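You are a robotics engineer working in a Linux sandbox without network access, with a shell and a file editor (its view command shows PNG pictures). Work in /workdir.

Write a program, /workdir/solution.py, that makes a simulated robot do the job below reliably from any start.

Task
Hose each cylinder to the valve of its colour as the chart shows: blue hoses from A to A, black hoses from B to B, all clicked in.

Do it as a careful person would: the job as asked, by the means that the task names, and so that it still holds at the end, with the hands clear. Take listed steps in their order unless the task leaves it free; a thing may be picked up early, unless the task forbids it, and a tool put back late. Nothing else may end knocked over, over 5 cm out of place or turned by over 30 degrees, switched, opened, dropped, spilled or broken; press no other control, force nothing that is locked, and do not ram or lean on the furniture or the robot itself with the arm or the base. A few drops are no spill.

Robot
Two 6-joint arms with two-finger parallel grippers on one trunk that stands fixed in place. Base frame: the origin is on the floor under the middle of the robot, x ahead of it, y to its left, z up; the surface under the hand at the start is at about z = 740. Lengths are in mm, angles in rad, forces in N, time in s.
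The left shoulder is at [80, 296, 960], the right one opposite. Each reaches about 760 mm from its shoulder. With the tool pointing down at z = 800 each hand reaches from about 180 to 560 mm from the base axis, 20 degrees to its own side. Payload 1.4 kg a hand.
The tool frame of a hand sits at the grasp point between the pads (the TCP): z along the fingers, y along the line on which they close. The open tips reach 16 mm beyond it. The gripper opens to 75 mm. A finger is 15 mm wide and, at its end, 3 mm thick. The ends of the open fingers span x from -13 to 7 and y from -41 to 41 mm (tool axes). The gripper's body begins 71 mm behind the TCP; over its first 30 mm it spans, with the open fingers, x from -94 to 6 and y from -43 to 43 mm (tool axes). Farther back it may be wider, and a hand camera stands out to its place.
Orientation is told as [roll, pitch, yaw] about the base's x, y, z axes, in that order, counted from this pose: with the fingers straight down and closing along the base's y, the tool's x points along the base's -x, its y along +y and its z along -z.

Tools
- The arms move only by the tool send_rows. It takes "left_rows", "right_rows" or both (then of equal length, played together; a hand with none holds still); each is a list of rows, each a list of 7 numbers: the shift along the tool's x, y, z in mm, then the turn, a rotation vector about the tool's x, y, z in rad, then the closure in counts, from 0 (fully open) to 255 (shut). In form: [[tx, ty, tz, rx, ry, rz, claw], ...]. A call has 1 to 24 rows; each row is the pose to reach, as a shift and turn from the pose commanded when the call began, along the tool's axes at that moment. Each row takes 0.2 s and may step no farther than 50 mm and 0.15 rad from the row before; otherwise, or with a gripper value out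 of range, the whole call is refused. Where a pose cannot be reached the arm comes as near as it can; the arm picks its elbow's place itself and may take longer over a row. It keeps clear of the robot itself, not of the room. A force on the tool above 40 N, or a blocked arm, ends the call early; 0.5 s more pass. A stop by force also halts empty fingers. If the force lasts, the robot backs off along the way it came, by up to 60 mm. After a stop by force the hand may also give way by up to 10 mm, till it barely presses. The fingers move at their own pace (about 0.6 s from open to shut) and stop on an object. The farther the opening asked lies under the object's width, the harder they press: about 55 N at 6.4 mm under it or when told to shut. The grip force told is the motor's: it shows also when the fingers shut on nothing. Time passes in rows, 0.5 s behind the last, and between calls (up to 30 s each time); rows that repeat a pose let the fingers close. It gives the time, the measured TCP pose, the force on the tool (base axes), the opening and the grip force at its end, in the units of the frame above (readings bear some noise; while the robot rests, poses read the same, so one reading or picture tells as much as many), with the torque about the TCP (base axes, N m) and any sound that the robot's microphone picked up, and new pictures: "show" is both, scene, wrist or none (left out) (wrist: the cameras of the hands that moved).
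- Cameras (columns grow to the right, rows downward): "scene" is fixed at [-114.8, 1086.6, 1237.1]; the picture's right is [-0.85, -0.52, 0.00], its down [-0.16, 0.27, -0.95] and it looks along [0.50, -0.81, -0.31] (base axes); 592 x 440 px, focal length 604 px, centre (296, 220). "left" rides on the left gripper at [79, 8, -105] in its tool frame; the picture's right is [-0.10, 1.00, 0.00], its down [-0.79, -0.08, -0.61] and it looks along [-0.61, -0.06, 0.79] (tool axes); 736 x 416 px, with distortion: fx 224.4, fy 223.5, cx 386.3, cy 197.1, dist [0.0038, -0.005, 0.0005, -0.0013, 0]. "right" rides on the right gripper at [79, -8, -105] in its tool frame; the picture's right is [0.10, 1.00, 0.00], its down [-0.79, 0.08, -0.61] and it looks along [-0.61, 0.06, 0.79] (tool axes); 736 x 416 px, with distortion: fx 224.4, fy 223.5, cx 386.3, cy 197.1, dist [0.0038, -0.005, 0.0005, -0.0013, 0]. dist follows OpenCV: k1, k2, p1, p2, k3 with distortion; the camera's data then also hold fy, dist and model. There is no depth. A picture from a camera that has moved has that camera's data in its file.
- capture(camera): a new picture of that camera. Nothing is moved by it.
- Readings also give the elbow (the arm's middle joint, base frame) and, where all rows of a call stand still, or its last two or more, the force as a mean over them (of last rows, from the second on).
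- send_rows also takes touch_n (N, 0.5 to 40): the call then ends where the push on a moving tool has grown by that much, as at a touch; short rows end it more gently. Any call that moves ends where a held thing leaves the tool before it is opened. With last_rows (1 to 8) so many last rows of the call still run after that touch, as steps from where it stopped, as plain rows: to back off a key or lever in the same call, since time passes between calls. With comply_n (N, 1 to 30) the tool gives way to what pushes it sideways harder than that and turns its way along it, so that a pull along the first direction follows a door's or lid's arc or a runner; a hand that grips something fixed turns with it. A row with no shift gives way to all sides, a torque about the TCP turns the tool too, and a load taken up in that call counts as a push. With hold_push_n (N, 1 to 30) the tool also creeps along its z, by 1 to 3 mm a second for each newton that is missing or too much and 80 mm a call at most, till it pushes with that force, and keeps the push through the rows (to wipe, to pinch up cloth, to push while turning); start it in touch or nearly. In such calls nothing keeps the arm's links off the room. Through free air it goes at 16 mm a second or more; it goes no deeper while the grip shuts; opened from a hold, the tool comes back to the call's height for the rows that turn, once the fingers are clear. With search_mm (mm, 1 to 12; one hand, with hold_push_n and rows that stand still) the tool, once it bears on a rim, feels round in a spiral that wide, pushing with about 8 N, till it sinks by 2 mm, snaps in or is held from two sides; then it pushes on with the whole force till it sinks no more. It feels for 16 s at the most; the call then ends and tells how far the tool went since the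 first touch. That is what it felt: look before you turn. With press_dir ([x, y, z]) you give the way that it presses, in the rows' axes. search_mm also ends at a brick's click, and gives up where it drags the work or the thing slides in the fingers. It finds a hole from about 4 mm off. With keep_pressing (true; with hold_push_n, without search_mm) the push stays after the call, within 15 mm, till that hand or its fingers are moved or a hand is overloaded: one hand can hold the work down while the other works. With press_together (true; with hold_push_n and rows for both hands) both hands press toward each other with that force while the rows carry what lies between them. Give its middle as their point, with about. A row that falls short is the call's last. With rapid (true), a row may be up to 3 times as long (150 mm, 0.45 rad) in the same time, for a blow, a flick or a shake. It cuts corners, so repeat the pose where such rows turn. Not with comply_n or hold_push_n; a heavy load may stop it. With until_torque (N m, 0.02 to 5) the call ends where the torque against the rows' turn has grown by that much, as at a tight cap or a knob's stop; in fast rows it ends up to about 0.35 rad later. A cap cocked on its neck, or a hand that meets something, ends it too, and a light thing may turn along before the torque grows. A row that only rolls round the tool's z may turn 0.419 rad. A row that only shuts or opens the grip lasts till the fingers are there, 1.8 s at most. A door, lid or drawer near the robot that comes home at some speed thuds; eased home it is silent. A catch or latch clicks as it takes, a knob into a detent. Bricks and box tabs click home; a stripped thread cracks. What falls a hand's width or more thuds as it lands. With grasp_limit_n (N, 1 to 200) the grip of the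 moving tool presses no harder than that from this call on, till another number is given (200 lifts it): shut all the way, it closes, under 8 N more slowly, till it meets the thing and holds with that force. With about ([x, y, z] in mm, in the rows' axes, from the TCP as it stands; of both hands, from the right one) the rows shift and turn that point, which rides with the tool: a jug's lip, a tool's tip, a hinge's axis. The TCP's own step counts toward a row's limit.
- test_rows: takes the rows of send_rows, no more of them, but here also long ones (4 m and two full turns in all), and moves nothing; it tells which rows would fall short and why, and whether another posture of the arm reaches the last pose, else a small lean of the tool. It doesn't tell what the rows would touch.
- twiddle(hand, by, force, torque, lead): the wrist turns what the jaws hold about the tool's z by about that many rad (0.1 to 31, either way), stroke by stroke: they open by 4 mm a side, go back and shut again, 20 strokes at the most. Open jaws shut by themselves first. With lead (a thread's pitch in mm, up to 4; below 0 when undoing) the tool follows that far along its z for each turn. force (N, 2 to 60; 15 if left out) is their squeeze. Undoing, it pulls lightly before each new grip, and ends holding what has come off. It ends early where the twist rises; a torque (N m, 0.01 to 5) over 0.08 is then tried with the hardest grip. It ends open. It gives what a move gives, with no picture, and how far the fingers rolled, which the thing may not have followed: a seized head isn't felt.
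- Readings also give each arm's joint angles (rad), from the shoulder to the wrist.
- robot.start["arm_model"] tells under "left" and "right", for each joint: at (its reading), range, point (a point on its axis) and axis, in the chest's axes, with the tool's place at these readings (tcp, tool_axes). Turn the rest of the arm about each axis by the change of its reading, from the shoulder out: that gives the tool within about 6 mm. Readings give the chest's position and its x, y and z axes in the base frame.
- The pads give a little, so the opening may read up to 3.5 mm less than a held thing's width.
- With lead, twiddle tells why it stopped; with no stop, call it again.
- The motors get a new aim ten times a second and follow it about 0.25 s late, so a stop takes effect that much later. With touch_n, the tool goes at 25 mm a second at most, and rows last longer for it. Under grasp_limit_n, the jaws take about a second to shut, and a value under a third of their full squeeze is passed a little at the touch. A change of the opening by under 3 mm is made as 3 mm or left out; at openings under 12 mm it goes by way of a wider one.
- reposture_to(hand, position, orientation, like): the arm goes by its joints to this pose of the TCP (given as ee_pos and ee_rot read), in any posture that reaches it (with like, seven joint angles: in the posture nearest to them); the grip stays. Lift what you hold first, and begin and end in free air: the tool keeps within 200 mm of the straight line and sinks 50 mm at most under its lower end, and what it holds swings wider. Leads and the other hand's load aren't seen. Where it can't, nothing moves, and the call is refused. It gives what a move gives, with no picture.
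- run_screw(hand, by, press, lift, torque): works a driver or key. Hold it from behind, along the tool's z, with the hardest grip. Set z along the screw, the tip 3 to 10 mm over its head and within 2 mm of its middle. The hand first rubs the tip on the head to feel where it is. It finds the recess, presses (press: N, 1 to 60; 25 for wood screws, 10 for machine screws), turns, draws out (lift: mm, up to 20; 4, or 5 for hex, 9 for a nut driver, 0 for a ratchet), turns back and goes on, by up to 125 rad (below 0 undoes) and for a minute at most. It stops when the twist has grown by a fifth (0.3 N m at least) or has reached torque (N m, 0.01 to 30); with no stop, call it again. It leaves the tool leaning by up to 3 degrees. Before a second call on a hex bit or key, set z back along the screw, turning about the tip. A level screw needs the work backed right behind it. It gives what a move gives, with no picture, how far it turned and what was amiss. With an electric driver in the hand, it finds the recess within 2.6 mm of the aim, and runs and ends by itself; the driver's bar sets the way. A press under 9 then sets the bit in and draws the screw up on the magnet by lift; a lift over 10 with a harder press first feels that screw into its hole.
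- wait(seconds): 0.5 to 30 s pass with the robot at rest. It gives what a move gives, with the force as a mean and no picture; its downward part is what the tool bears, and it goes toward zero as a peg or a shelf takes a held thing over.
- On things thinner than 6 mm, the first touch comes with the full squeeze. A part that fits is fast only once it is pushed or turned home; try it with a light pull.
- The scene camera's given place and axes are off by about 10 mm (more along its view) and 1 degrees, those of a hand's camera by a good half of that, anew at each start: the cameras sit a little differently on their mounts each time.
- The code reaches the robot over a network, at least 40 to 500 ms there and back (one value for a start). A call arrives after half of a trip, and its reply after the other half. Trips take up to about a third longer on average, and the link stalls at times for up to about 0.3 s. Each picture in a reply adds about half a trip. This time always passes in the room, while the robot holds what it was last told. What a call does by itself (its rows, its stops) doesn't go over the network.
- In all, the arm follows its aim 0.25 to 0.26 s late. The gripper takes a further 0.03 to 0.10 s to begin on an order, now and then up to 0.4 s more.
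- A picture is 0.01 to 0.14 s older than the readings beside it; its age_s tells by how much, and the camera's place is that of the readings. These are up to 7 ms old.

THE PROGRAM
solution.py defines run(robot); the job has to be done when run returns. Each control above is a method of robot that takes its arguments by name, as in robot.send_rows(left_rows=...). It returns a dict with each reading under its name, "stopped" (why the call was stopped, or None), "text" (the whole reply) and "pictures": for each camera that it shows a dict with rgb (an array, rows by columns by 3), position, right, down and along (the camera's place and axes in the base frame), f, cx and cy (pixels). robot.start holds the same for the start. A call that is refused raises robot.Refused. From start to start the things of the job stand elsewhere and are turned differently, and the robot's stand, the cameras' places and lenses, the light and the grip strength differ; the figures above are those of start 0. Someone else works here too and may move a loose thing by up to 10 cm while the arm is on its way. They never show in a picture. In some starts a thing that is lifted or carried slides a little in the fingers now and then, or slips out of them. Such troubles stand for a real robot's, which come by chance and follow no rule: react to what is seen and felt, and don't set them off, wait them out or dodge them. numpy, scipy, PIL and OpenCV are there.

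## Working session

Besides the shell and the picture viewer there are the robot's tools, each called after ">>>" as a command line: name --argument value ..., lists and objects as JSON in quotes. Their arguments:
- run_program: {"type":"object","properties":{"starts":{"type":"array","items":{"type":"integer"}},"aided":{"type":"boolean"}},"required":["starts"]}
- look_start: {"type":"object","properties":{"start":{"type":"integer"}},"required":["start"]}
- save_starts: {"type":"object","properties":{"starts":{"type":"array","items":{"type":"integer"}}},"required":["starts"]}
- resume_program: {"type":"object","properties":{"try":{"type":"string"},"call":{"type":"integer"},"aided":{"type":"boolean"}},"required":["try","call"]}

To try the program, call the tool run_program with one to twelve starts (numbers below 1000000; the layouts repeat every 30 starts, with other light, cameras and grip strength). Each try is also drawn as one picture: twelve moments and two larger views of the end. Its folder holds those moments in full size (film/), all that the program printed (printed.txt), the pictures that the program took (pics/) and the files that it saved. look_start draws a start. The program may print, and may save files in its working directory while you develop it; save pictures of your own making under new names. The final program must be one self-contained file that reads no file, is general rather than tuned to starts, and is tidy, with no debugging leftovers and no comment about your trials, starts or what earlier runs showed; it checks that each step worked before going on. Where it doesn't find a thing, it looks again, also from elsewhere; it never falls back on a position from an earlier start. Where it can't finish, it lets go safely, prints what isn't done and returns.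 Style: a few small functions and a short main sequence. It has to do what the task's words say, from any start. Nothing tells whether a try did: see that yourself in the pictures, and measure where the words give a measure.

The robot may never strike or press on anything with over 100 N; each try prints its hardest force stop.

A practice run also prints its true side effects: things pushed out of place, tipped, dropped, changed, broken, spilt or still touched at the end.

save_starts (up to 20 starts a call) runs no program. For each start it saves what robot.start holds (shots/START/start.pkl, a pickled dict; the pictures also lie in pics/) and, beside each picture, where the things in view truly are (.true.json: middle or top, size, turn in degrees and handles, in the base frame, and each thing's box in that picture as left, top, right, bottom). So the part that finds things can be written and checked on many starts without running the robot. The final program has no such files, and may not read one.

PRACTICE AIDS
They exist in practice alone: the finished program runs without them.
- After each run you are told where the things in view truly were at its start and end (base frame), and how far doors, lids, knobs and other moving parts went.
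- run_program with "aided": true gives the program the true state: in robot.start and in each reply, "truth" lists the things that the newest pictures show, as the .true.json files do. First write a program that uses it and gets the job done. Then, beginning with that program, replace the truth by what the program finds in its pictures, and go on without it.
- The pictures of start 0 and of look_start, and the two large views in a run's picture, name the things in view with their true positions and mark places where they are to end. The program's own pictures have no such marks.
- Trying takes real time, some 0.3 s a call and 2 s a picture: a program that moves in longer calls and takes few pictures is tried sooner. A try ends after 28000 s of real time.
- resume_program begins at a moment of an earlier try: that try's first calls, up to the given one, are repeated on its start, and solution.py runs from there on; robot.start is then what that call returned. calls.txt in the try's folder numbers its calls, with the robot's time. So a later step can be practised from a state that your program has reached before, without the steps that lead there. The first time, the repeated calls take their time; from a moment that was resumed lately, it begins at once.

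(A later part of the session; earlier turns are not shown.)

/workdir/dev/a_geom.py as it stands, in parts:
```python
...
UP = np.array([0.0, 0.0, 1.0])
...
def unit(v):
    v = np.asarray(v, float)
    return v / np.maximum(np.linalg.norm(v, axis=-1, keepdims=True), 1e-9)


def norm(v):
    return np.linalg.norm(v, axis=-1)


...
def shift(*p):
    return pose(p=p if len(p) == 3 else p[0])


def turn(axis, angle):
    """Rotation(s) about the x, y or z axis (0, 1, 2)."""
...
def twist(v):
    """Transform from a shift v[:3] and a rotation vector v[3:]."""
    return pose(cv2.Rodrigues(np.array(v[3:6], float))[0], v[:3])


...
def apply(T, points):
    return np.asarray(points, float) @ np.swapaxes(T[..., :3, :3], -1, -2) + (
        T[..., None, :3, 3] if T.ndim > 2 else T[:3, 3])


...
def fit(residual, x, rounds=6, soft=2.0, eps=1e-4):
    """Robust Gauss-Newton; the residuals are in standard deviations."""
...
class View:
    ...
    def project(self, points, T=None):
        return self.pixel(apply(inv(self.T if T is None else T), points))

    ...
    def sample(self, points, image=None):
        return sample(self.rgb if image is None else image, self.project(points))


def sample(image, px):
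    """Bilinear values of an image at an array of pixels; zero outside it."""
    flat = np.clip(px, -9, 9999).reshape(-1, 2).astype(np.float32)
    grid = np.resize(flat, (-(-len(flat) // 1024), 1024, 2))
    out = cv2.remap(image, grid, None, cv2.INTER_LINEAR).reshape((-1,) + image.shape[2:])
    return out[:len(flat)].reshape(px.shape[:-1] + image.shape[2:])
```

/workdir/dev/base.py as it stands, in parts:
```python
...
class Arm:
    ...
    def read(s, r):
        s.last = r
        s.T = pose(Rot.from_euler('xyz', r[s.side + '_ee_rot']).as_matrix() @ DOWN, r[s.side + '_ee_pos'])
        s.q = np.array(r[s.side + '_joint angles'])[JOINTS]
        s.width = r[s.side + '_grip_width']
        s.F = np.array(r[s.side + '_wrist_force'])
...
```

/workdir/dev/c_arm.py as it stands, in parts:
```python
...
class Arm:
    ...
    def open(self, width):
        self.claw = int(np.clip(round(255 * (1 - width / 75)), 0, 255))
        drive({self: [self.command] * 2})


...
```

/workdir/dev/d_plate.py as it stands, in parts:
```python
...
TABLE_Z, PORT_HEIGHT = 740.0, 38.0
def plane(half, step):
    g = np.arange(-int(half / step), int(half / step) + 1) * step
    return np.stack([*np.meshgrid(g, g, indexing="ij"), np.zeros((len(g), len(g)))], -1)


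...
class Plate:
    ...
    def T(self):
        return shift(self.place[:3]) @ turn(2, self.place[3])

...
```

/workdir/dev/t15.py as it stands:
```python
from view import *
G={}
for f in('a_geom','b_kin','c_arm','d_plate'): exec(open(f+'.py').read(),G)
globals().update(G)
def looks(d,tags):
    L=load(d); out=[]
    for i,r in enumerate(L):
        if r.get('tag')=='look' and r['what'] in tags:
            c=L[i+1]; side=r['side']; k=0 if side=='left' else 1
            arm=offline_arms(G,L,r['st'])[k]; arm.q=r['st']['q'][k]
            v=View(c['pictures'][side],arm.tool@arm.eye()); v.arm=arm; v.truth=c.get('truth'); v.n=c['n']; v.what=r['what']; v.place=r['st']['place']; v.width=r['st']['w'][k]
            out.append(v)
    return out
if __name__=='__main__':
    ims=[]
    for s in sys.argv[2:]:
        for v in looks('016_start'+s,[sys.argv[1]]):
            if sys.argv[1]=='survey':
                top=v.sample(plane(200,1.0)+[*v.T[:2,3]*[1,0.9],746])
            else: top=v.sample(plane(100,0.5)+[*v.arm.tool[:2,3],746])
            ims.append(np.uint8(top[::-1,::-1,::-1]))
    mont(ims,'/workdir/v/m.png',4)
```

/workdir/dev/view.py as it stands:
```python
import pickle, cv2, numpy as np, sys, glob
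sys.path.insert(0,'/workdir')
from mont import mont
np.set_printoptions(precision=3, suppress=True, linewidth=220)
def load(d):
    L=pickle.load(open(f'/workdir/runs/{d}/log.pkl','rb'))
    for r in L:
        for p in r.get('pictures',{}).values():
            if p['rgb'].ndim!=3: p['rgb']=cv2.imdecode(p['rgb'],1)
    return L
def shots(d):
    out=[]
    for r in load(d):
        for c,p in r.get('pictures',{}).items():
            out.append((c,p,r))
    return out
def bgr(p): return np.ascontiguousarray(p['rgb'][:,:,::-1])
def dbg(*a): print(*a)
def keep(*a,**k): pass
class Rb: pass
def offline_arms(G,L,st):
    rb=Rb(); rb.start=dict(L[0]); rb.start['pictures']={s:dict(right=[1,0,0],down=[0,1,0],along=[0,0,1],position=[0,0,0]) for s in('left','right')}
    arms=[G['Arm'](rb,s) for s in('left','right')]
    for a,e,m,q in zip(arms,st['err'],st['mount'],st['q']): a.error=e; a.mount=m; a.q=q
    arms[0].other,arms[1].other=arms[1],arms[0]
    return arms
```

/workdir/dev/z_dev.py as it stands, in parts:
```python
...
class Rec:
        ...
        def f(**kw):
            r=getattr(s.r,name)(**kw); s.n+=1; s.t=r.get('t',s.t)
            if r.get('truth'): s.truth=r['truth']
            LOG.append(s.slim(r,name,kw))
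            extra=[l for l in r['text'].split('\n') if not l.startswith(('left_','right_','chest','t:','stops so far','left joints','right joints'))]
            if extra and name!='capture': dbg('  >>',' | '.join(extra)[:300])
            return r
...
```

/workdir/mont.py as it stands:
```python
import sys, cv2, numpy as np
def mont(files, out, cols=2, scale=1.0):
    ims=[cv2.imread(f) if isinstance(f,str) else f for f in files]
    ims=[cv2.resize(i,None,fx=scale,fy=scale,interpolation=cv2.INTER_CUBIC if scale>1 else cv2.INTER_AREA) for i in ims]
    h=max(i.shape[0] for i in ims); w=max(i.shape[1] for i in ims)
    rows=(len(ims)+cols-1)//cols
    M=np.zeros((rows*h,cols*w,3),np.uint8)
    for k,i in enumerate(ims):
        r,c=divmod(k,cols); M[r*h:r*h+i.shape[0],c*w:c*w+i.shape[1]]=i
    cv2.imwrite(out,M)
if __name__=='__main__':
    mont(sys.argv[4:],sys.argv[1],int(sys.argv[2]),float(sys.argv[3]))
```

View /workdir/v/m.png

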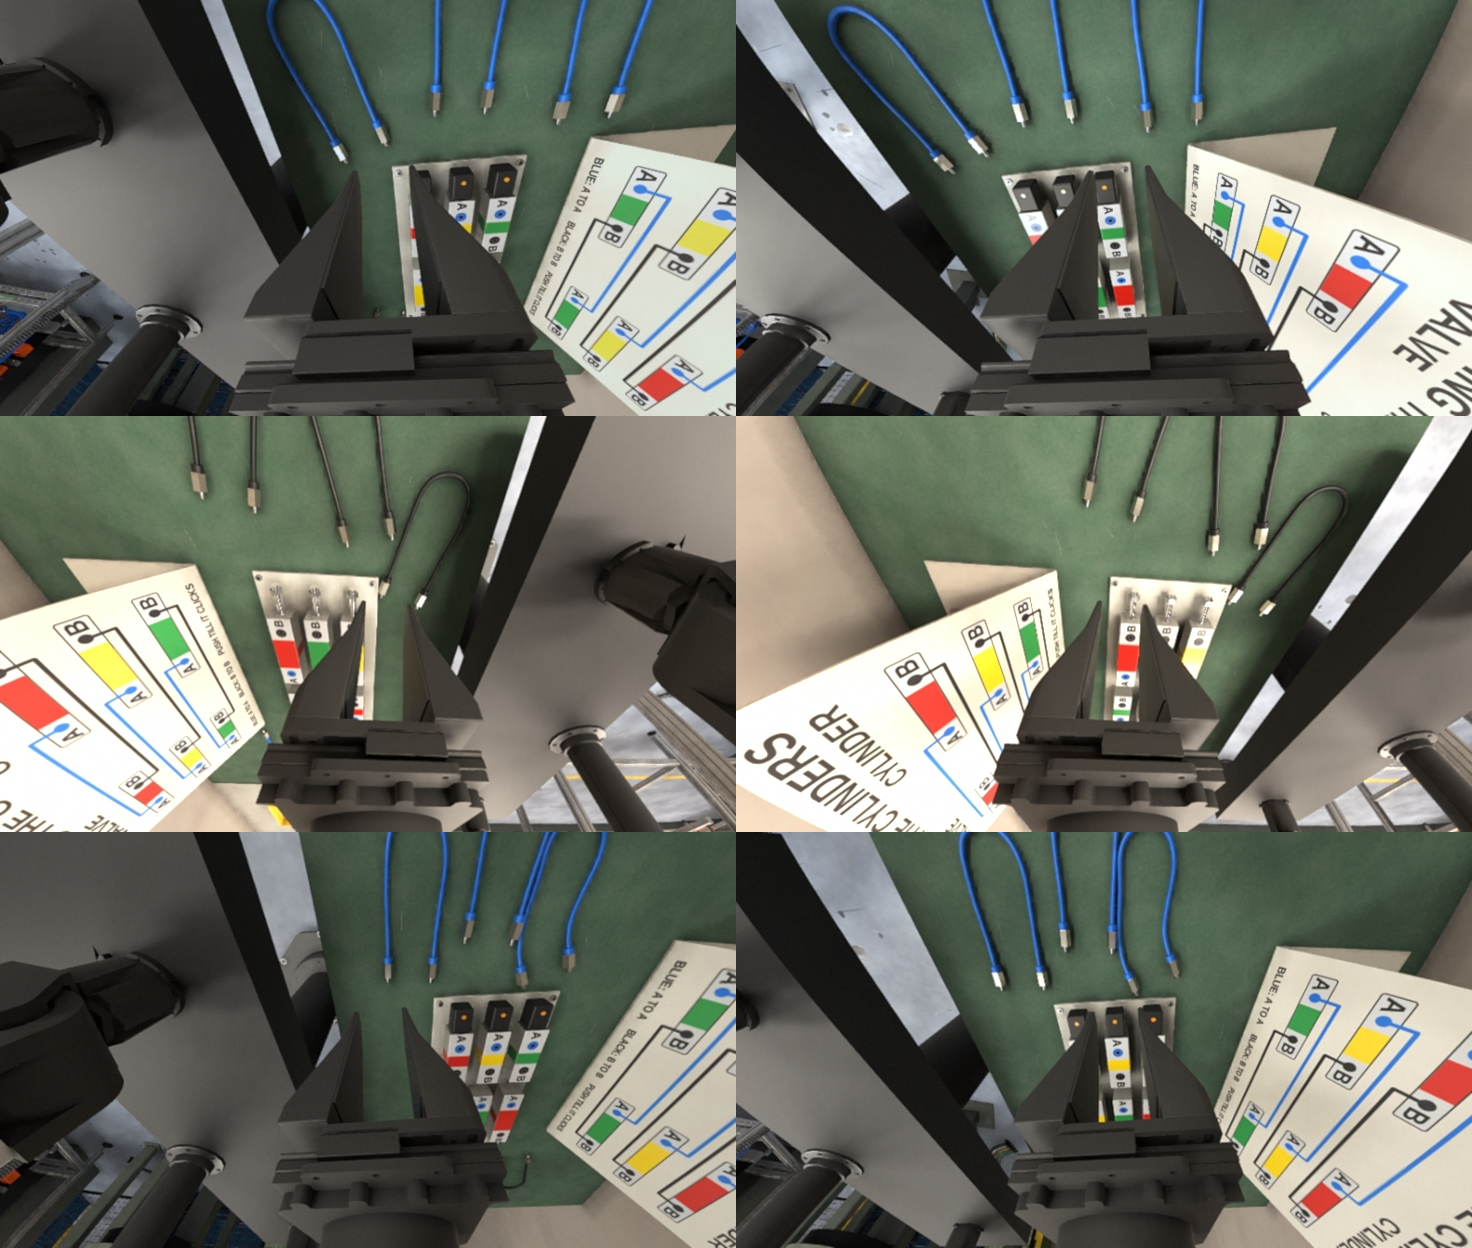

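View /workdir/v/a.png

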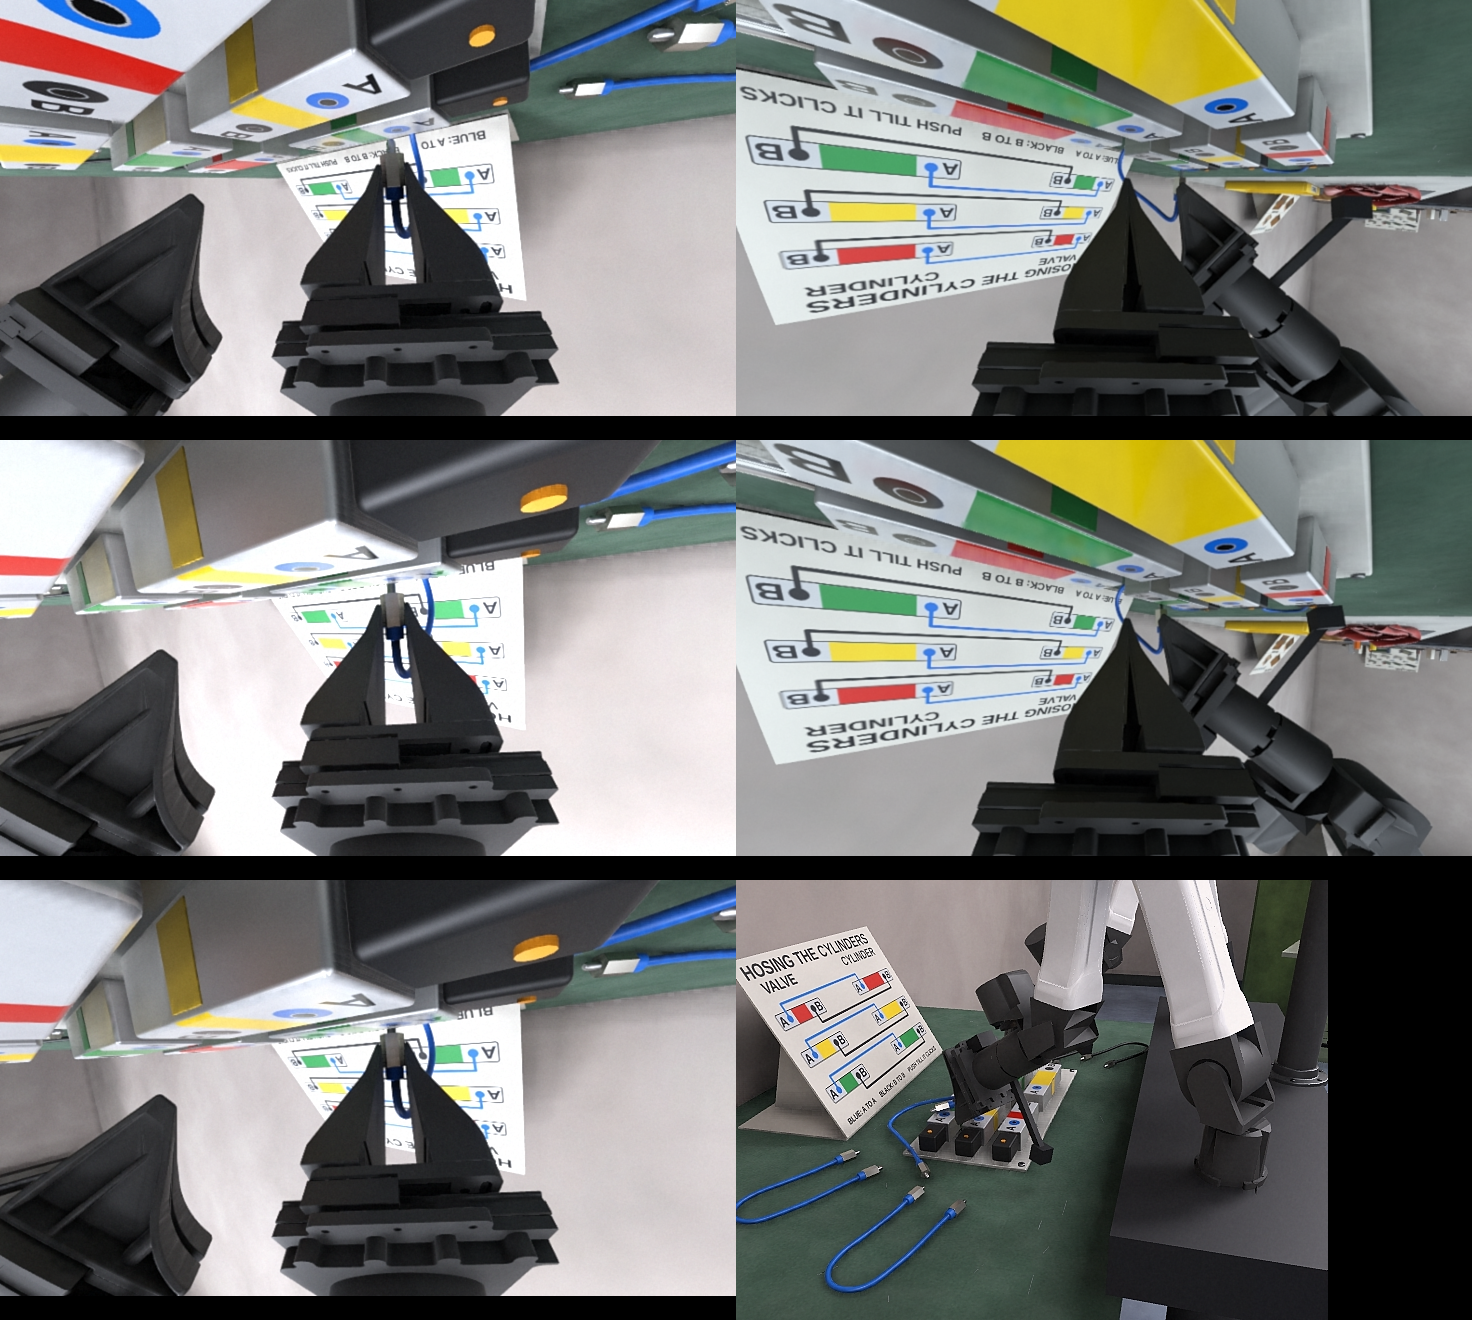

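```bash
cd /workdir/dev; rm -f ../v/*.png; python3 - <<'E'
from t15 import *
ims=[]
for s in('32','36','39','43','57'):
    V=looks('028_start'+s,['stand'])
    for v in V:
        t=[t for t in v.truth if 'plug' in t['name'] and 750<t['centre'][2]<770][0]
        x,y=v.project(np.array(t['centre'])).astype(int)
        im=cv2.getRectSubPix(np.uint8(v.rgb[...,::-1]),(96,128),(float(x),float(y+20))); ims.append(cv2.resize(im,None,fx=2,fy=2,interpolation=cv2.INTER_CUBIC))
mont(ims,'/workdir/v/m.png',8)
v=looks('028_start47',['close'])[0]; cv2.imwrite('/workdir/v/a.png',np.uint8(v.rgb[...,::-1]))
E
```

```text
bash:  4355 Segmentation fault         python3 - <<'E'
from t15 import *
ims=[]
for s in('32','36','39','43','57'):
    V=looks('028_start'+s,['stand'])
    for v in V:
        t=[t for t in v.truth if 'plug' in t['name'] and 750<t['centre'][2]<770][0]
        x,y=v.project(np.array(t['centre'])).astype(int)
        im=cv2.getRectSubPix(np.uint8(v.rgb[...,::-1]),(96,128),(float(x),float(y+20))); ims.append(cv2.resize(im,None,fx=2,fy=2,interpolation=cv2.INTER_CUBIC))
mont(ims,'/workdir/v/m.png',8)
v=looks('028_start47',['close'])[0]; cv2.imwrite('/workdir/v/a.png',np.uint8(v.rgb[...,::-1]))
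E
```

View /workdir/v/m.png

```text
The path /workdir/v/m.png does not exist. Please provide a valid path.
```

View /workdir/v/a.png

```text
The path /workdir/v/a.png does not exist. Please provide a valid path.
```

```bash
cd /workdir/dev; cat >> view.py <<'E'
def crop(rgb,c,w,h,k=2):
    M=np.array([[k,0,-k*(c[0]-w/2)],[0,k,-k*(c[1]-h/2)]],float)
    return cv2.warpAffine(np.ascontiguousarray(np.uint8(np.clip(rgb,0,255))[...,::-1]),M,(int(w*k),int(h*k)),flags=cv2.INTER_CUBIC)
E
python3 - <<'E'
from t15 import *
ims=[]
for s in('32','36','39','43','57'):
    V=looks('028_start'+s,['stand'])
    for v in V:
        t=[t for t in v.truth if 'plug' in t['name'] and 750<t['centre'][2]<770 and abs(t['centre'][1])<100][0]
        ims.append(crop(v.rgb,v.project(np.array(t['centre']))+[0,20],96,128))
mont(ims,'/workdir/v/m.png',8)
v=looks('028_start47',['close'])[0]; cv2.imwrite('/workdir/v/a.png',np.uint8(v.rgb[...,::-1]))
E
```

```text
(no output)
```

View /workdir/v/m.png

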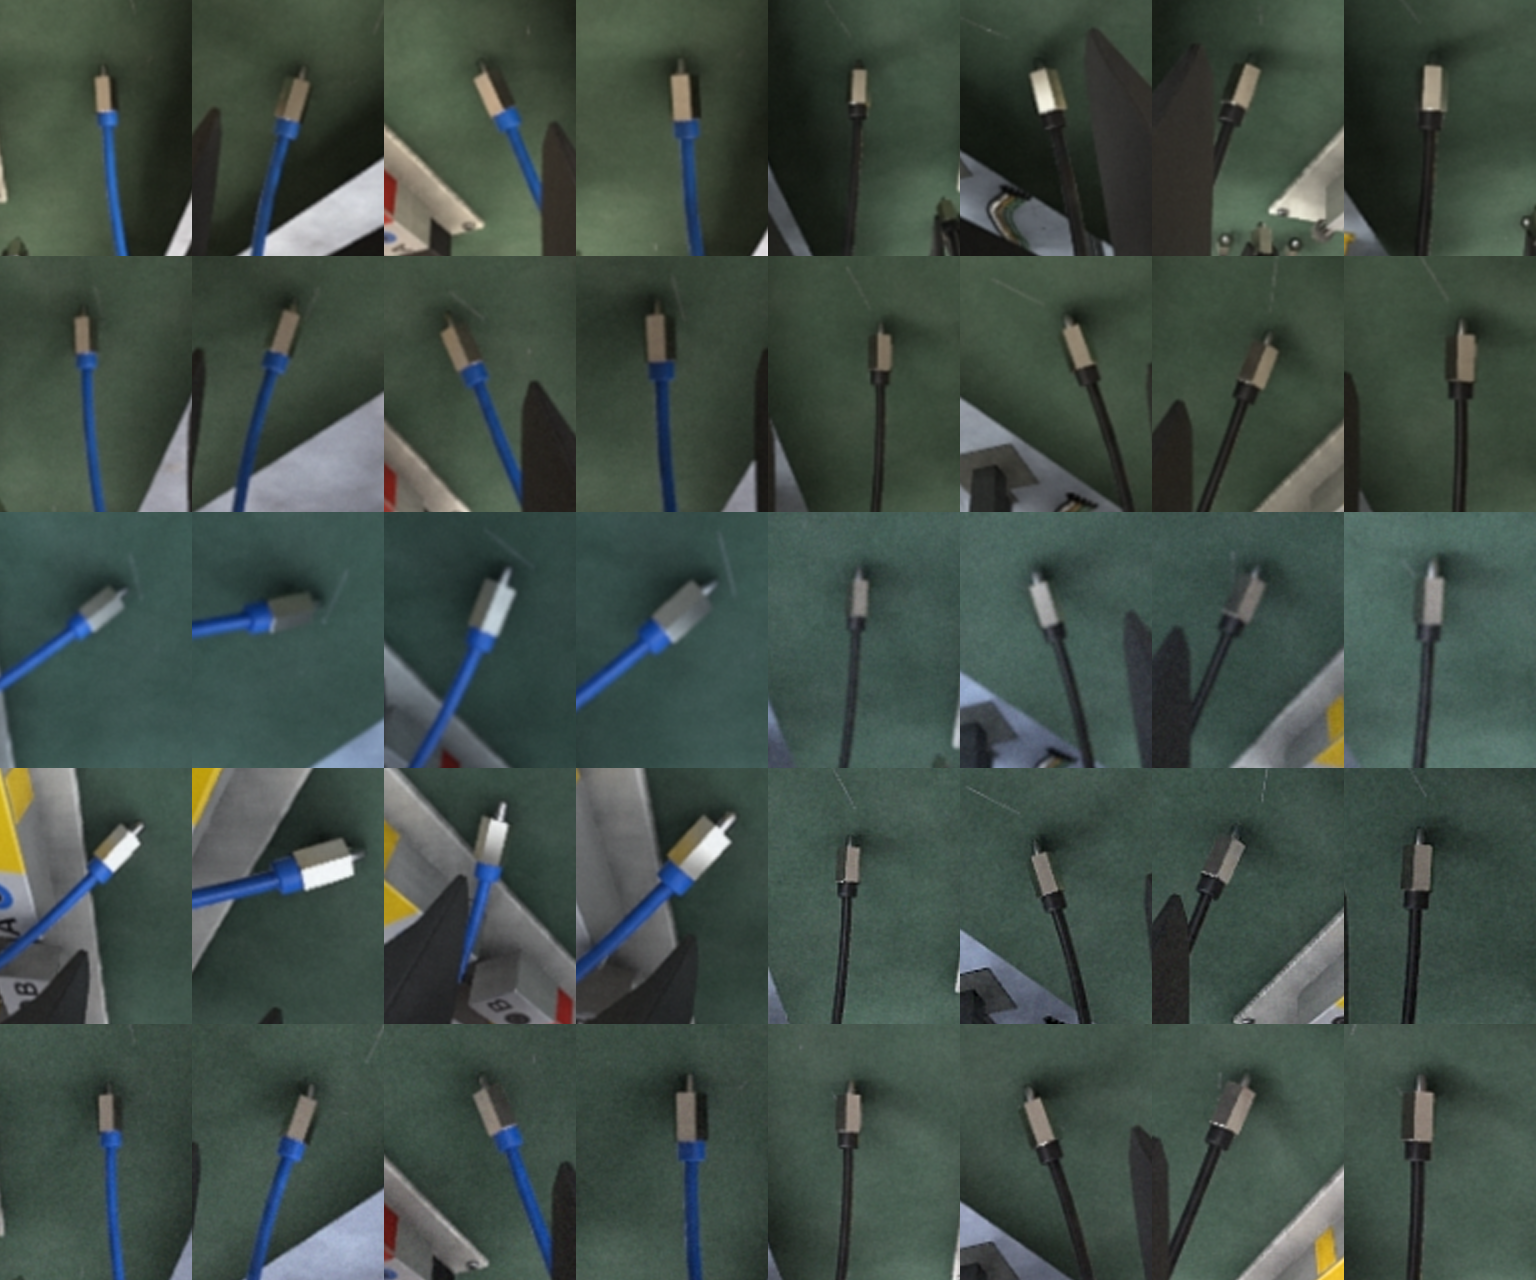

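View /workdir/v/a.png

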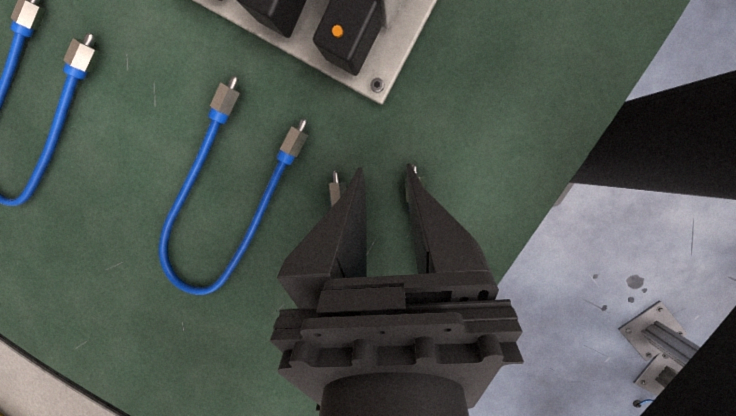

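```bash
cd /workdir/dev; cp e_plugs.py old_plugs.py; cat > e_plugs.py <<'E'


# ---------------------------------------------------------------- seeing plugs

# A plug is a frame at the tip of its nipple whose x points out of the plug; its parts end this far behind the tip.
SHOULDER, HEXAGON, COLLAR = -10.0, -30.0, -38.0


def ramp(x, low, high):
    return np.clip((x - low) / (high - low), 0, 1).astype(np.float32)


def blur(image, sigma):
    return cv2.GaussianBlur(image, (0, 0), sigma)


def looks_like(view, colour):
    """Per pixel: how much it looks like hose of this colour, like metal, like the mat and like anything else."""
    log = np.log(blur(view.rgb, 0.6) + 4)
    tint = log - log[..., 1:2]
    green = (tint[..., 0] < -0.15) & (tint[..., 0] > -0.9) & (tint[..., 2] < 0.02) & (log[..., 1] > 3.4)
    tint = tint - np.median(tint[green], 0) if green.sum() > 500 else tint
    mat = 1 - ramp(norm(blur(tint, 0.7)), 0.1, 0.24)
    bright = log[..., 1] - blur(mat * log[..., 1], 10) / (blur(mat, 10) + 1e-5)
    blue = ramp(tint[..., 2] - tint[..., 0], 0.3, 0.9)
    metal = ramp(bright + tint[..., 0], 0.1, 0.4) * (1 - blue)
    dark = np.minimum(cv2.morphologyEx(log[..., 1], cv2.MORPH_CLOSE, np.ones((25, 25))) - log[..., 1], 0.2 - bright)
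    black = ramp(dark + 0.8 * tint[..., 0], 0.35, 0.85) * (1 - blue) * (1 - metal)
    other = np.maximum(np.maximum(metal, blue), ramp(tint[..., 0] - 0.2 * bright, 0.08, 0.3))
    return np.dstack([blue if colour == "blue" else black, metal, mat, other])


def plug_at(x, y, heading, tilt):
    """Plug(s) that touch the table with the tip at x, y, pointing toward heading and tilted from upright."""
    z = TABLE_Z + np.maximum(2.4, 6.8 * np.sin(tilt) - 10 * np.cos(tilt))
    return shift(np.stack(np.broadcast_arrays(x, y, z), -1)) @ turn(2, heading) @ turn(1, np.pi / 2 - np.asarray(tilt))


def likeness(view, maps, plugs):
    """From 0 to 1: metal on the hexagon, hose behind it and the bare mat beside them."""
    def mean(along, across):
        u, v = (g.reshape(-1, 1) for g in np.meshgrid(along, across))
        return sample(maps, view.project(tip + u * axis + v * side)).mean(1).T
    tip, axis = plugs[:, None, :3, 3], plugs[:, None, :3, 0]
    side = unit(np.cross(axis, tip - view.T[:3, 3]))
    hexagon, collar = mean([-13, -20, -27], [-4, 0, 4]), mean([-34], [-3, 0, 3])
    hose, by_hose = mean([-42, -49, -56], [0]), mean([-44, -54], [-8, 8])
    by_hexagon, ahead = mean([-15, -25], [-11, 11]), mean([-3], [-7, 7])
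    tube = (collar[0] + hose[0]) / 2 - 0.8 * by_hose[0] - 0.4 * hexagon[0]
    metal = (hexagon[1] + hexagon[3]) / 2 - 0.6 * (by_hexagon[1] + collar[1])
    bare = (by_hose[2] + by_hexagon[2] + ahead[2]) / 3
    return np.cbrt(np.maximum(tube, 0) * np.maximum(metal, 0) * bare)


def outline(eye, rays, plug, bend):
    """How much of each ray meets the hose with its collar, and how much the metal; also where it passes the plug."""
    axis, back = plug[:3, 0], eye - plug[:3, 3]
    side, cos = unit(np.cross(axis, rays)), rays @ axis
    u = (back @ axis - cos * (rays @ back)) / (1 - cos ** 2)
    v = side @ (back - plug[:3, :3] @ [0, *bend] * 0) - side @ (plug[:3, 1:3] @ bend) * (np.minimum(u - COLLAR, 0) / 40) ** 2
    slant, soft = cos / np.sqrt(1 - cos ** 2), 1.6 * norm(back) / 224

    def depth(radius):
        return np.sqrt(np.maximum(radius ** 2 - v ** 2, 0)) * slant

    def cover(radius, rear, front):
        h = abs(depth(radius))
        return np.prod(np.clip(np.array([radius - abs(v), u - rear + h, front + h - u]) / soft / 2 + 0.5, 0, 1), 0)
    whole = np.max([cover(2.7, HEXAGON, -1), cover(7, HEXAGON - 3, SHOULDER), cover(5.5, COLLAR, SHOULDER),
                    cover(3, -999, SHOULDER)], 0)
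    metal = np.clip((u - depth(6) - HEXAGON) / soft / 2 + 0.5, 0, 1)
    return np.max([cover(5.5, COLLAR, SHOULDER), cover(3, -999, SHOULDER)], 0) * (1 - metal), whole * metal, u, v


def refine_plug(views, maps, plug, prior, hose=36):
    """Fits a plug to its pictures; prior(plug) adds what else is known, in standard deviations."""
    pixels = []
    for view, image in zip(views, maps):
        ends = view.project(apply(plug, [[5, 0, 0], [COLLAR - hose, 0, 0]]))
        low, high = np.clip([ends.min(0) - 25, ends.max(0) + 25], 0, view.size - 1).astype(int)
        px = np.mgrid[low[0]:high[0] + 1, low[1]:high[1] + 1].reshape(2, -1).T
        rays = view.rays(px)
        u, v = outline(view.T[:3, 3], rays, plug, np.zeros(2))[2:]
        near = (u < 4) & (u > COLLAR - hose) & (abs(v) < np.where(u > COLLAR - 3, 11, 8))
        pixels.append((view.T[:3, 3], rays[near], image[px[near, 1], px[near, 0]], u[near], v[near]))

    def moved(x):
        return plug @ shift(HEXAGON, 0, 0) @ twist([*x[:3], 0, x[3] / 30, x[4] / 30]) @ shift(-HEXAGON, 0, 0)

    def residual(x):
        out = [prior(moved(x)), x[5:] / 2.5, x[:5] / 8]
        for eye, rays, seen, u, v in pixels:
            tube, metal = outline(eye, rays, moved(x), x[5:])[:2]
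            weight = norm(eye - plug[:3, 3]) / 224
            out += [((tube - seen[:, 0]) * np.where(u < HEXAGON + 3 * (abs(v) < 3) - 1, 1.0, 0))* weight,
                    ((metal - seen[:, 3]) * (u > HEXAGON + 3) * 0.7) * weight,
                    ((metal - seen[:, 1]) * ((abs(v) < 4) & (u > COLLAR) & (u < SHOULDER + 4))) * weight]
        return np.concatenate(out).astype(float)
    return moved(fit(residual, np.zeros(7), 8, eps=0.1))


def find_plugs(views, colour, centre, half, tilts=(np.pi / 2,), least=0.5):
    """Plugs on the table within half of centre, lying or at one of the tilts; the likeliest first, with scores."""
    maps = [looks_like(view, colour) for view in views]
    soft = [blur(image, 0.8) for image in maps]
    spots, found = plane(half, 2.0).reshape(-1, 3) + [*centre[:2], 0], []
    for tilt in tilts:
        collar = apply(plug_at(0, 0, 0, tilt), [-34, 0, 0])
        at = spots + collar[2] * UP
        at = at[sample(soft[0], views[0].project(at))[:, 0] > 0.5]
        for heading in np.arange(0, 6.28, 0.2 / np.sin(tilt)) if len(at) else ():
            plugs = plug_at(at[:, 0] - collar[0] * np.cos(heading), at[:, 1] - collar[0] * np.sin(heading), heading, tilt)
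            scores = np.mean([likeness(view, image, plugs) for view, image in zip(views, soft)], 0)
            found += [(score, plug) for score, plug in zip(scores, plugs) if score > least]
    kept = []
    for score, plug in sorted(found, key=lambda f: -f[0]):
        if all(norm(apply(plug, [-25, 0, 0]) - apply(other, [-25, 0, 0])) > 12 for _, other in kept):
            kept.append((score, plug))
    return kept


def on_table(plug):
    tilt = np.arccos(-plug[2, 0])
    return [(plug[2, 3] - plug_at(0, 0, 0, tilt)[2, 3]) / 0.6]


def flat_on_table(plug):
    return [(plug[2, 3] - TABLE_Z - 6.8) / 0.1, plug[2, 0] / 0.005]
E
cat > t19.py <<'E'
from t15 import *
import time
exec(open('e_plugs.py').read(),G); globals().update(G)
def overlay(v,plug,w=96,h=128,k=2):
    c=v.project(apply(plug,[-30,0,0])); im=crop(v.rgb,c,w,h,k)
    side=unit(np.cross(plug[:3,0],plug[:3,3]-v.T[:3,3]))
    for u,r in((0,0),(-10,7),(-30,7),(-38,5.5),(-55,3)):
        for sg in(-1,1):
            p=(v.project(plug[:3,3]+u*plug[:3,0]+sg*r*side)-c+[w/2,h/2])*k
            cv2.circle(im,(int(p[0]*16),int(p[1]*16)),16,(0,0,255),-1,cv2.LINE_AA,4)
    return im
def ht(p): return np.degrees([np.arctan2(p[1,0],p[0,0]),np.arccos(-p[2,0])]).round(1)
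if __name__=='__main__':
  ims=[]
  for s in('32','36','39','43','57'):
    A=looks('028_start'+s,['stand'])
    for V,col in((A[:4],'blue'),(A[4:],'black')):
        t=[t for t in V[0].truth if 'plug' in t['name'] and 750<t['centre'][2]<770 and abs(t['centre'][1])<100][0]
        t0=time.time(); F=find_plugs(V[:1],col,[V[0].place[0]-160,0],90,np.radians([20,35,50,65]),0.4); t1=time.time()-t0
        F3=find_plugs(V[:3],col,[V[0].place[0]-160,0],90,np.radians([20,35,50,65]),0.4)
        print(s,col,t['centre'],t['tilt'],'%.1fs'%t1,[round(f[0],2) for f in F],[round(f[0],2) for f in F3])
        M=[looks_like(v,col) for v in V]
        for idx in([0,1,2,3],[1,2],[0,3],[3]):
            p=F3[0][1]; t0=time.time()
            for _ in range(2): p=refine_plug([V[i] for i in idx],[M[i] for i in idx],p,on_table)
            print('    ',idx,p[:3,3].round(1),apply(p,[-23,0,0]).round(1),ht(p),'%.1fs'%(time.time()-t0))
            if len(idx)==4: ims+=[overlay(v,p) for v in V]
  mont(ims,'/workdir/v/m.png',8)
E
python3 t19.py
```

```text
32 blue [235.0, 28.0, 755.0] 37 0.1s [np.float32(0.95), np.float32(0.92), np.float32(0.85), np.float32(0.66), np.float32(0.66), np.float32(0.57), np.float32(0.57), np.float32(0.56), np.float32(0.54), np.float32(0.45), np.float32(0.41)] [np.float32(0.93), np.float32(0.62), np.float32(0.54), np.float32(0.42)]
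     [0, 1, 2, 3] [232.1  20.8 742.3] [228.8  33.3 761.3] [-75.2  34.1] 0.2s
     [1, 2] [232.1  20.9 742.5] [228.7  33.4 761.5] [-74.7  34.2] 0.1s
     [0, 3] [231.9  20.9 742.3] [228.9  32.4 762. ] [-75.6  31.1] 0.1s
     [3] [232.2  19.4 742.3] [228.7  34.7 759.1] [-77.2  43.1] 0.1s
32 black [234.0, -70.0, 757.0] 23 0.2s [np.float32(0.64), np.float32(0.57), np.float32(0.56), np.float32(0.53), np.float32(0.51), np.float32(0.5), np.float32(0.49), np.float32(0.48), np.float32(0.48), np.float32(0.47), np.float32(0.47), np.float32(0.45), np.float32(0.44), np.float32(0.42), np.float32(0.4)] [np.float32(0.59), np.float32(0.4)]
     [0, 1, 2, 3] [230.5 -55.4 743.1] [230.2 -71.8 759.2] [89.1 45.4] 0.2s
     [1, 2] [230.4 -54.7 743.3] [230.3 -71.1 759.4] [89.5 45.5] 0.1s
     [0, 3] [231.1 -61.7 746.8] [229.6 -84.6 748. ] [86.1 86.9] 0.1s
     [3] [230.2 -65.7 745.9] [229.  -88.6 747.9] [86.9 85. ] 0.1s
36 blue [285.0, 30.0, 756.0] 37 0.1s [np.float32(0.93), np.float32(0.85), np.float32(0.82), np.float32(0.69), np.float32(0.67), np.float32(0.58), np.float32(0.56), np.float32(0.55), np.float32(0.55), np.float32(0.54), np.float32(0.54), np.float32(0.45)] [np.float32(0.91), np.float32(0.58), np.float32(0.51), np.float32(0.41)]
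     [0, 1, 2, 3] [294.9  14.3 742.7] [291.8  26.5 762. ] [-75.9  33.1] 0.1s
     [1, 2] [294.9  14.3 743.1] [291.9  26.6 762.3] [-76.1  33.4] 0.1s
     [0, 3] [294.6  14.6 742.2] [291.7  26.4 761.8] [-75.8  31.7] 0.1s
     [3] [294.4  13.7 742.3] [290.7  32.4 755.1] [-78.8  55.9] 0.1s
36 black [286.0, -14.0, 755.0] 38 0.2s [np.float32(0.88), np.float32(0.87), np.float32(0.66), np.float32(0.65), np.float32(0.57), np.float32(0.57), np.float32(0.54), np.float32(0.53), np.float32(0.51), np.float32(0.51), np.float32(0.49), np.float32(0.48), np.float32(0.47), np.float32(0.47), np.float32(0.46), np.float32(0.46), np.float32(0.46), np.float32(0.44), np.float32(0.44), np.float32(0.43), np.float32(0.42), np.float32(0.41), np.float32(0.4)] [np.float32(0.89), np.float32(0.56), np.float32(0.49)]
     [0, 1, 2, 3] [296.4  -9.7 742.4] [294.3 -23.2 760.9] [80.9 36.5] 0.1s
     [1, 2] [296.   -9.9 742.7] [293.9 -23.3 761.2] [80.7 36.1] 0.1s
     [0, 3] [296.8  -7.7 742.3] [294.4 -25.9 756.1] [82.2 53. ] 0.1s
     [3] [296.4  -9.3 742.3] [293.9 -28.8 754.1] [82.7 58.9] 0.0s
39 blue [344.0, -18.0, 751.0] 57 0.2s [np.float32(0.98), np.float32(0.94), np.float32(0.68), np.float32(0.66), np.float32(0.57), np.float32(0.55), np.float32(0.54), np.float32(0.54), np.float32(0.53), np.float32(0.51), np.float32(0.51), np.float32(0.49), np.float32(0.43)] [np.float32(0.95), np.float32(0.66), np.float32(0.58), np.float32(0.5), np.float32(0.48), np.float32(0.45)]
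     [0, 1, 2, 3] [326.7 -21.9 742.4] [343.6 -10.  752.4] [-144.8   64.3] 0.3s
     [1, 2] [327.  -21.4 742.4] [344.   -9.3 751.9] [-144.5   65.5] 0.1s
     [0, 3] [329.9 -27.4 754.6] [344.4 -22.8 771.9] [-162.3   41.3] 0.1s
     [3] [327.3 -21.  742.4] [343.2 -11.4 756. ] [-148.9   53.8] 0.1s
39 black [334.0, -29.0, 755.0] 38 0.2s [np.float32(0.8), np.float32(0.79), np.float32(0.6), np.float32(0.59), np.float32(0.56), np.float32(0.54), np.float32(0.53), np.float32(0.51), np.float32(0.5), np.float32(0.49), np.float32(0.48), np.float32(0.47), np.float32(0.47), np.float32(0.45), np.float32(0.43), np.float32(0.43), np.float32(0.43), np.float32(0.41), np.float32(0.41), np.float32(0.4), np.float32(0.4)] [np.float32(0.82), np.float32(0.51), np.float32(0.5)]
     [0, 1, 2, 3] [332.7 -13.6 743.6] [329.9 -27.4 761.7] [78.6 37.8] 0.2s
     [1, 2] [332.9 -13.6 743.9] [330.  -27.3 762.1] [78.3 37.5] 0.1s
     [0, 3] [332.6 -15.3 743.6] [329.3 -37.  750.4] [81.4 72.7] 0.1s
     [3] [332.2 -16.7 743.3] [328.8 -38.3 750.4] [81.  71.9] 0.1s
43 blue [387.0, -12.0, 751.0] 58 0.1s [np.float32(0.88), np.float32(0.86), np.float32(0.5), np.float32(0.47), np.float32(0.47), np.float32(0.41)] [np.float32(0.85), np.float32(0.51), np.float32(0.45), np.float32(0.42)]
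     [0, 1, 2, 3] [362.5 -29.1 742.7] [377.4 -15.  753.1] [-136.7   63.1] 0.2s
     [1, 2] [362.5 -28.7 742.2] [377.5 -14.9 753. ] [-137.3   62. ] 0.1s
     [0, 3] [362.7 -29.4 743.9] [377.9 -13.5 750.6] [-133.7   73.1] 0.1s
     [3] [362.9 -28.8 743.4] [378.1 -13.1 750.7] [-134.2   71.7] 0.1s
43 black [326.0, -20.0, 756.0] 36 0.3s [np.float32(0.89), np.float32(0.88), np.float32(0.68), np.float32(0.68), np.float32(0.59), np.float32(0.56), np.float32(0.54), np.float32(0.53), np.float32(0.53), np.float32(0.52), np.float32(0.52), np.float32(0.51), np.float32(0.5), np.float32(0.5), np.float32(0.5), np.float32(0.5), np.float32(0.48), np.float32(0.46), np.float32(0.45), np.float32(0.43), np.float32(0.43), np.float32(0.41), np.float32(0.41), np.float32(0.4)] [np.float32(0.85), np.float32(0.56), np.float32(0.45), np.float32(0.43)]
     [0, 1, 2, 3] [318.5 -14.7 742.1] [315.5 -27.4 761. ] [76.7 34.7] 0.2s
     [1, 2] [318.6 -14.2 742.5] [315.4 -27.2 761.2] [76.4 35.6] 0.1s
     [0, 3] [318.8 -13.2 742.2] [315.6 -28.2 759.3] [77.9 41.8] 0.1s
     [3] [318.1 -13.2 742.2] [314.6 -31.  756.4] [78.9 51.9] 0.0s
57 blue [282.0, 18.0, 756.0] 37 0.2s [np.float32(0.93), np.float32(0.92), np.float32(0.77), np.float32(0.64), np.float32(0.59), np.float32(0.58), np.float32(0.57), np.float32(0.56), np.float32(0.55), np.float32(0.54), np.float32(0.47)] [np.float32(0.91), np.float32(0.69), np.float32(0.44), np.float32(0.42)]
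     [0, 1, 2, 3] [276.6   8.3 741.7] [274.2  21.2 760.6] [-79.5  34.7] 0.2s
     [1, 2] [276.7   8.2 741.9] [274.3  21.2 760.7] [-79.6  35.1] 0.1s
     [0, 3] [276.5   7.8 742.2] [274.2  20.4 761.3] [-79.5  33.8] 0.1s
     [3] [276.5   7.1 742.2] [273.7  25.5 755.8] [-81.3  53.9] 0.1s
57 black [282.0, -21.0, 755.0] 39 0.2s [np.float32(0.9), np.float32(0.89), np.float32(0.69), np.float32(0.69), np.float32(0.66), np.float32(0.56), np.float32(0.55), np.float32(0.54), np.float32(0.54), np.float32(0.53), np.float32(0.51), np.float32(0.5), np.float32(0.5), np.float32(0.49), np.float32(0.48), np.float32(0.47), np.float32(0.47), np.float32(0.46), np.float32(0.46), np.float32(0.44), np.float32(0.43), np.float32(0.42), np.float32(0.4), np.float32(0.4)] [np.float32(0.91), np.float32(0.58), np.float32(0.51), np.float32(0.51)]
     [0, 1, 2, 3] [276.   -8.3 742.8] [273.5 -22.1 761.1] [79.9 37.4] 0.1s
     [1, 2] [276.3  -8.6 742.7] [273.8 -22.1 761.2] [79.4 36.8] 0.1s
     [0, 3] [275.9  -6.9 742.3] [273.1 -25.  756.2] [81.1 52.7] 0.1s
     [3] [275.4  -8.1 742.3] [272.4 -27.8 753.7] [81.5 60.1] 0.0s
```

View /workdir/v/m.png

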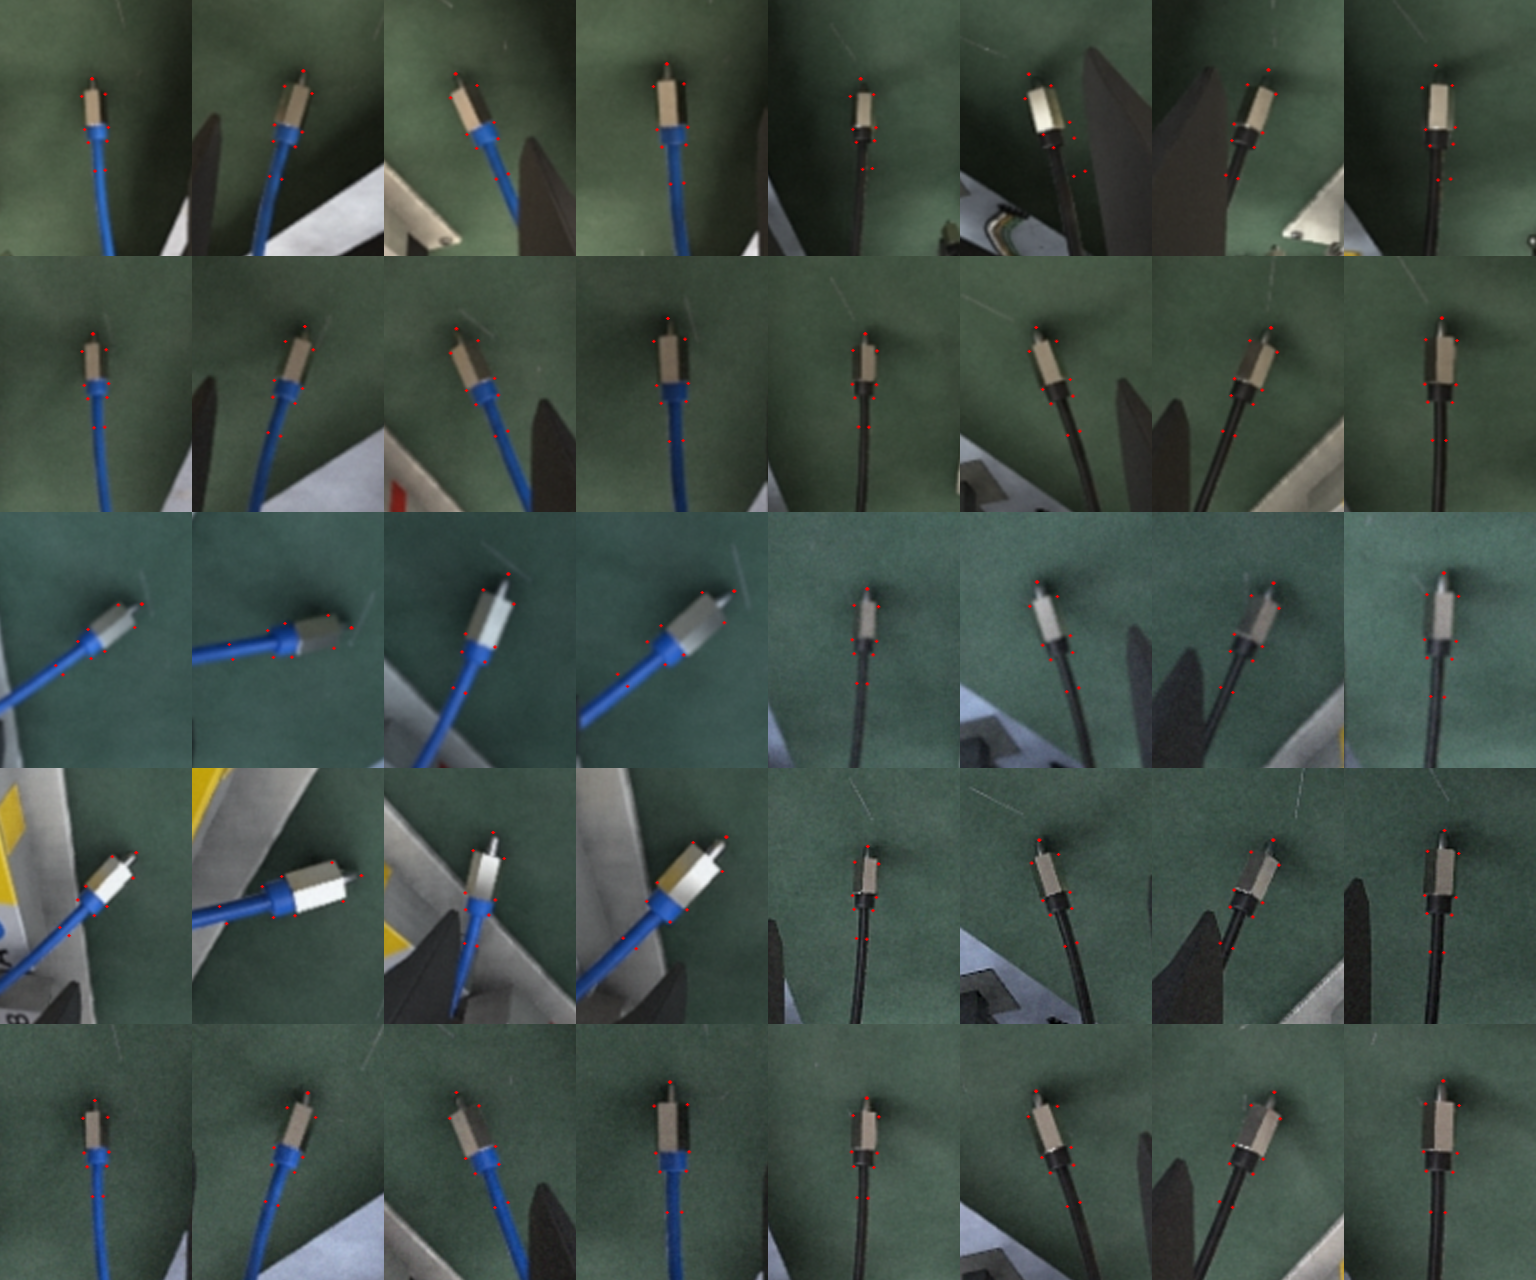

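```bash
cd /workdir/dev; python3 - <<'E'
from t19 import *
ims=[]
for s,i in(('32',4),('32',5),('39',5),('43',4)):
    v=looks('028_start'+s,['stand'])[i]
    t=[t for t in v.truth if 'plug' in t['name'] and 750<t['centre'][2]<770 and abs(t['centre'][1])<100][0]
    c=v.project(np.array(t['centre']))+[0,20]; M=looks_like(v,'black')
    ims+=[crop(v.rgb*2,c,128,128)]+[crop(np.dstack([M[...,k]]*3)*255,c,128,128) for k in range(4)]
    log=np.log(blur(v.rgb,1.0)+4); x,y=c.astype(int); print(s,i); print(blur(v.rgb,0.7)[y+20,x-60:x+40:5].round().astype(int).T)
mont(ims,'/workdir/v/m.png',5)
E
```

```text
32 4
[[ 88 117 117  18  20  22  22  22  24  28  31  35  48  52  54  57  61  65  67  69]
 [ 91 123 124  22  25  26  26  27  30  35  39  35  57  65  68  72  77  81  84  87]
 [ 97 134 134  17  19  20  20  20  23  28  31  32  46  53  54  58  62  66  68  70]]
32 5
[[ 30  59  68  64  88  67  17  18  18  20  20  19  23  33  29  29  32  52  50  47]
 [ 29  60  69  66  93  71  21  23  23  25  25  24  26  30  35  37  38  52  49  46]
 [ 28  56  65  67 100  73  16  16  18  18  19  18  22  27  27  29  31  50  47  45]]
39 5
[[153 153 153 145  83  73  70  72  71  74  69  69  68  51  58  67  70  72  72  69]
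 [171 170 171 164 105  98  94  95  95  97  93  93  89  57  73  88  92  93  95  85]
 [203 204 204 191 110  91  88  90  87  90  86  86  84  59  68  83  86  88  89  83]]
43 4
[[40 44 43 64 68 68 69 68 69 69 51 70 67 69 66 63 67 66 66 67]
 [40 44 52 85 88 89 88 86 88 87 53 88 87 89 86 82 87 88 88 86]
 [42 42 47 74 79 80 81 77 80 80 57 80 77 81 76 72 78 77 81 76]]
```

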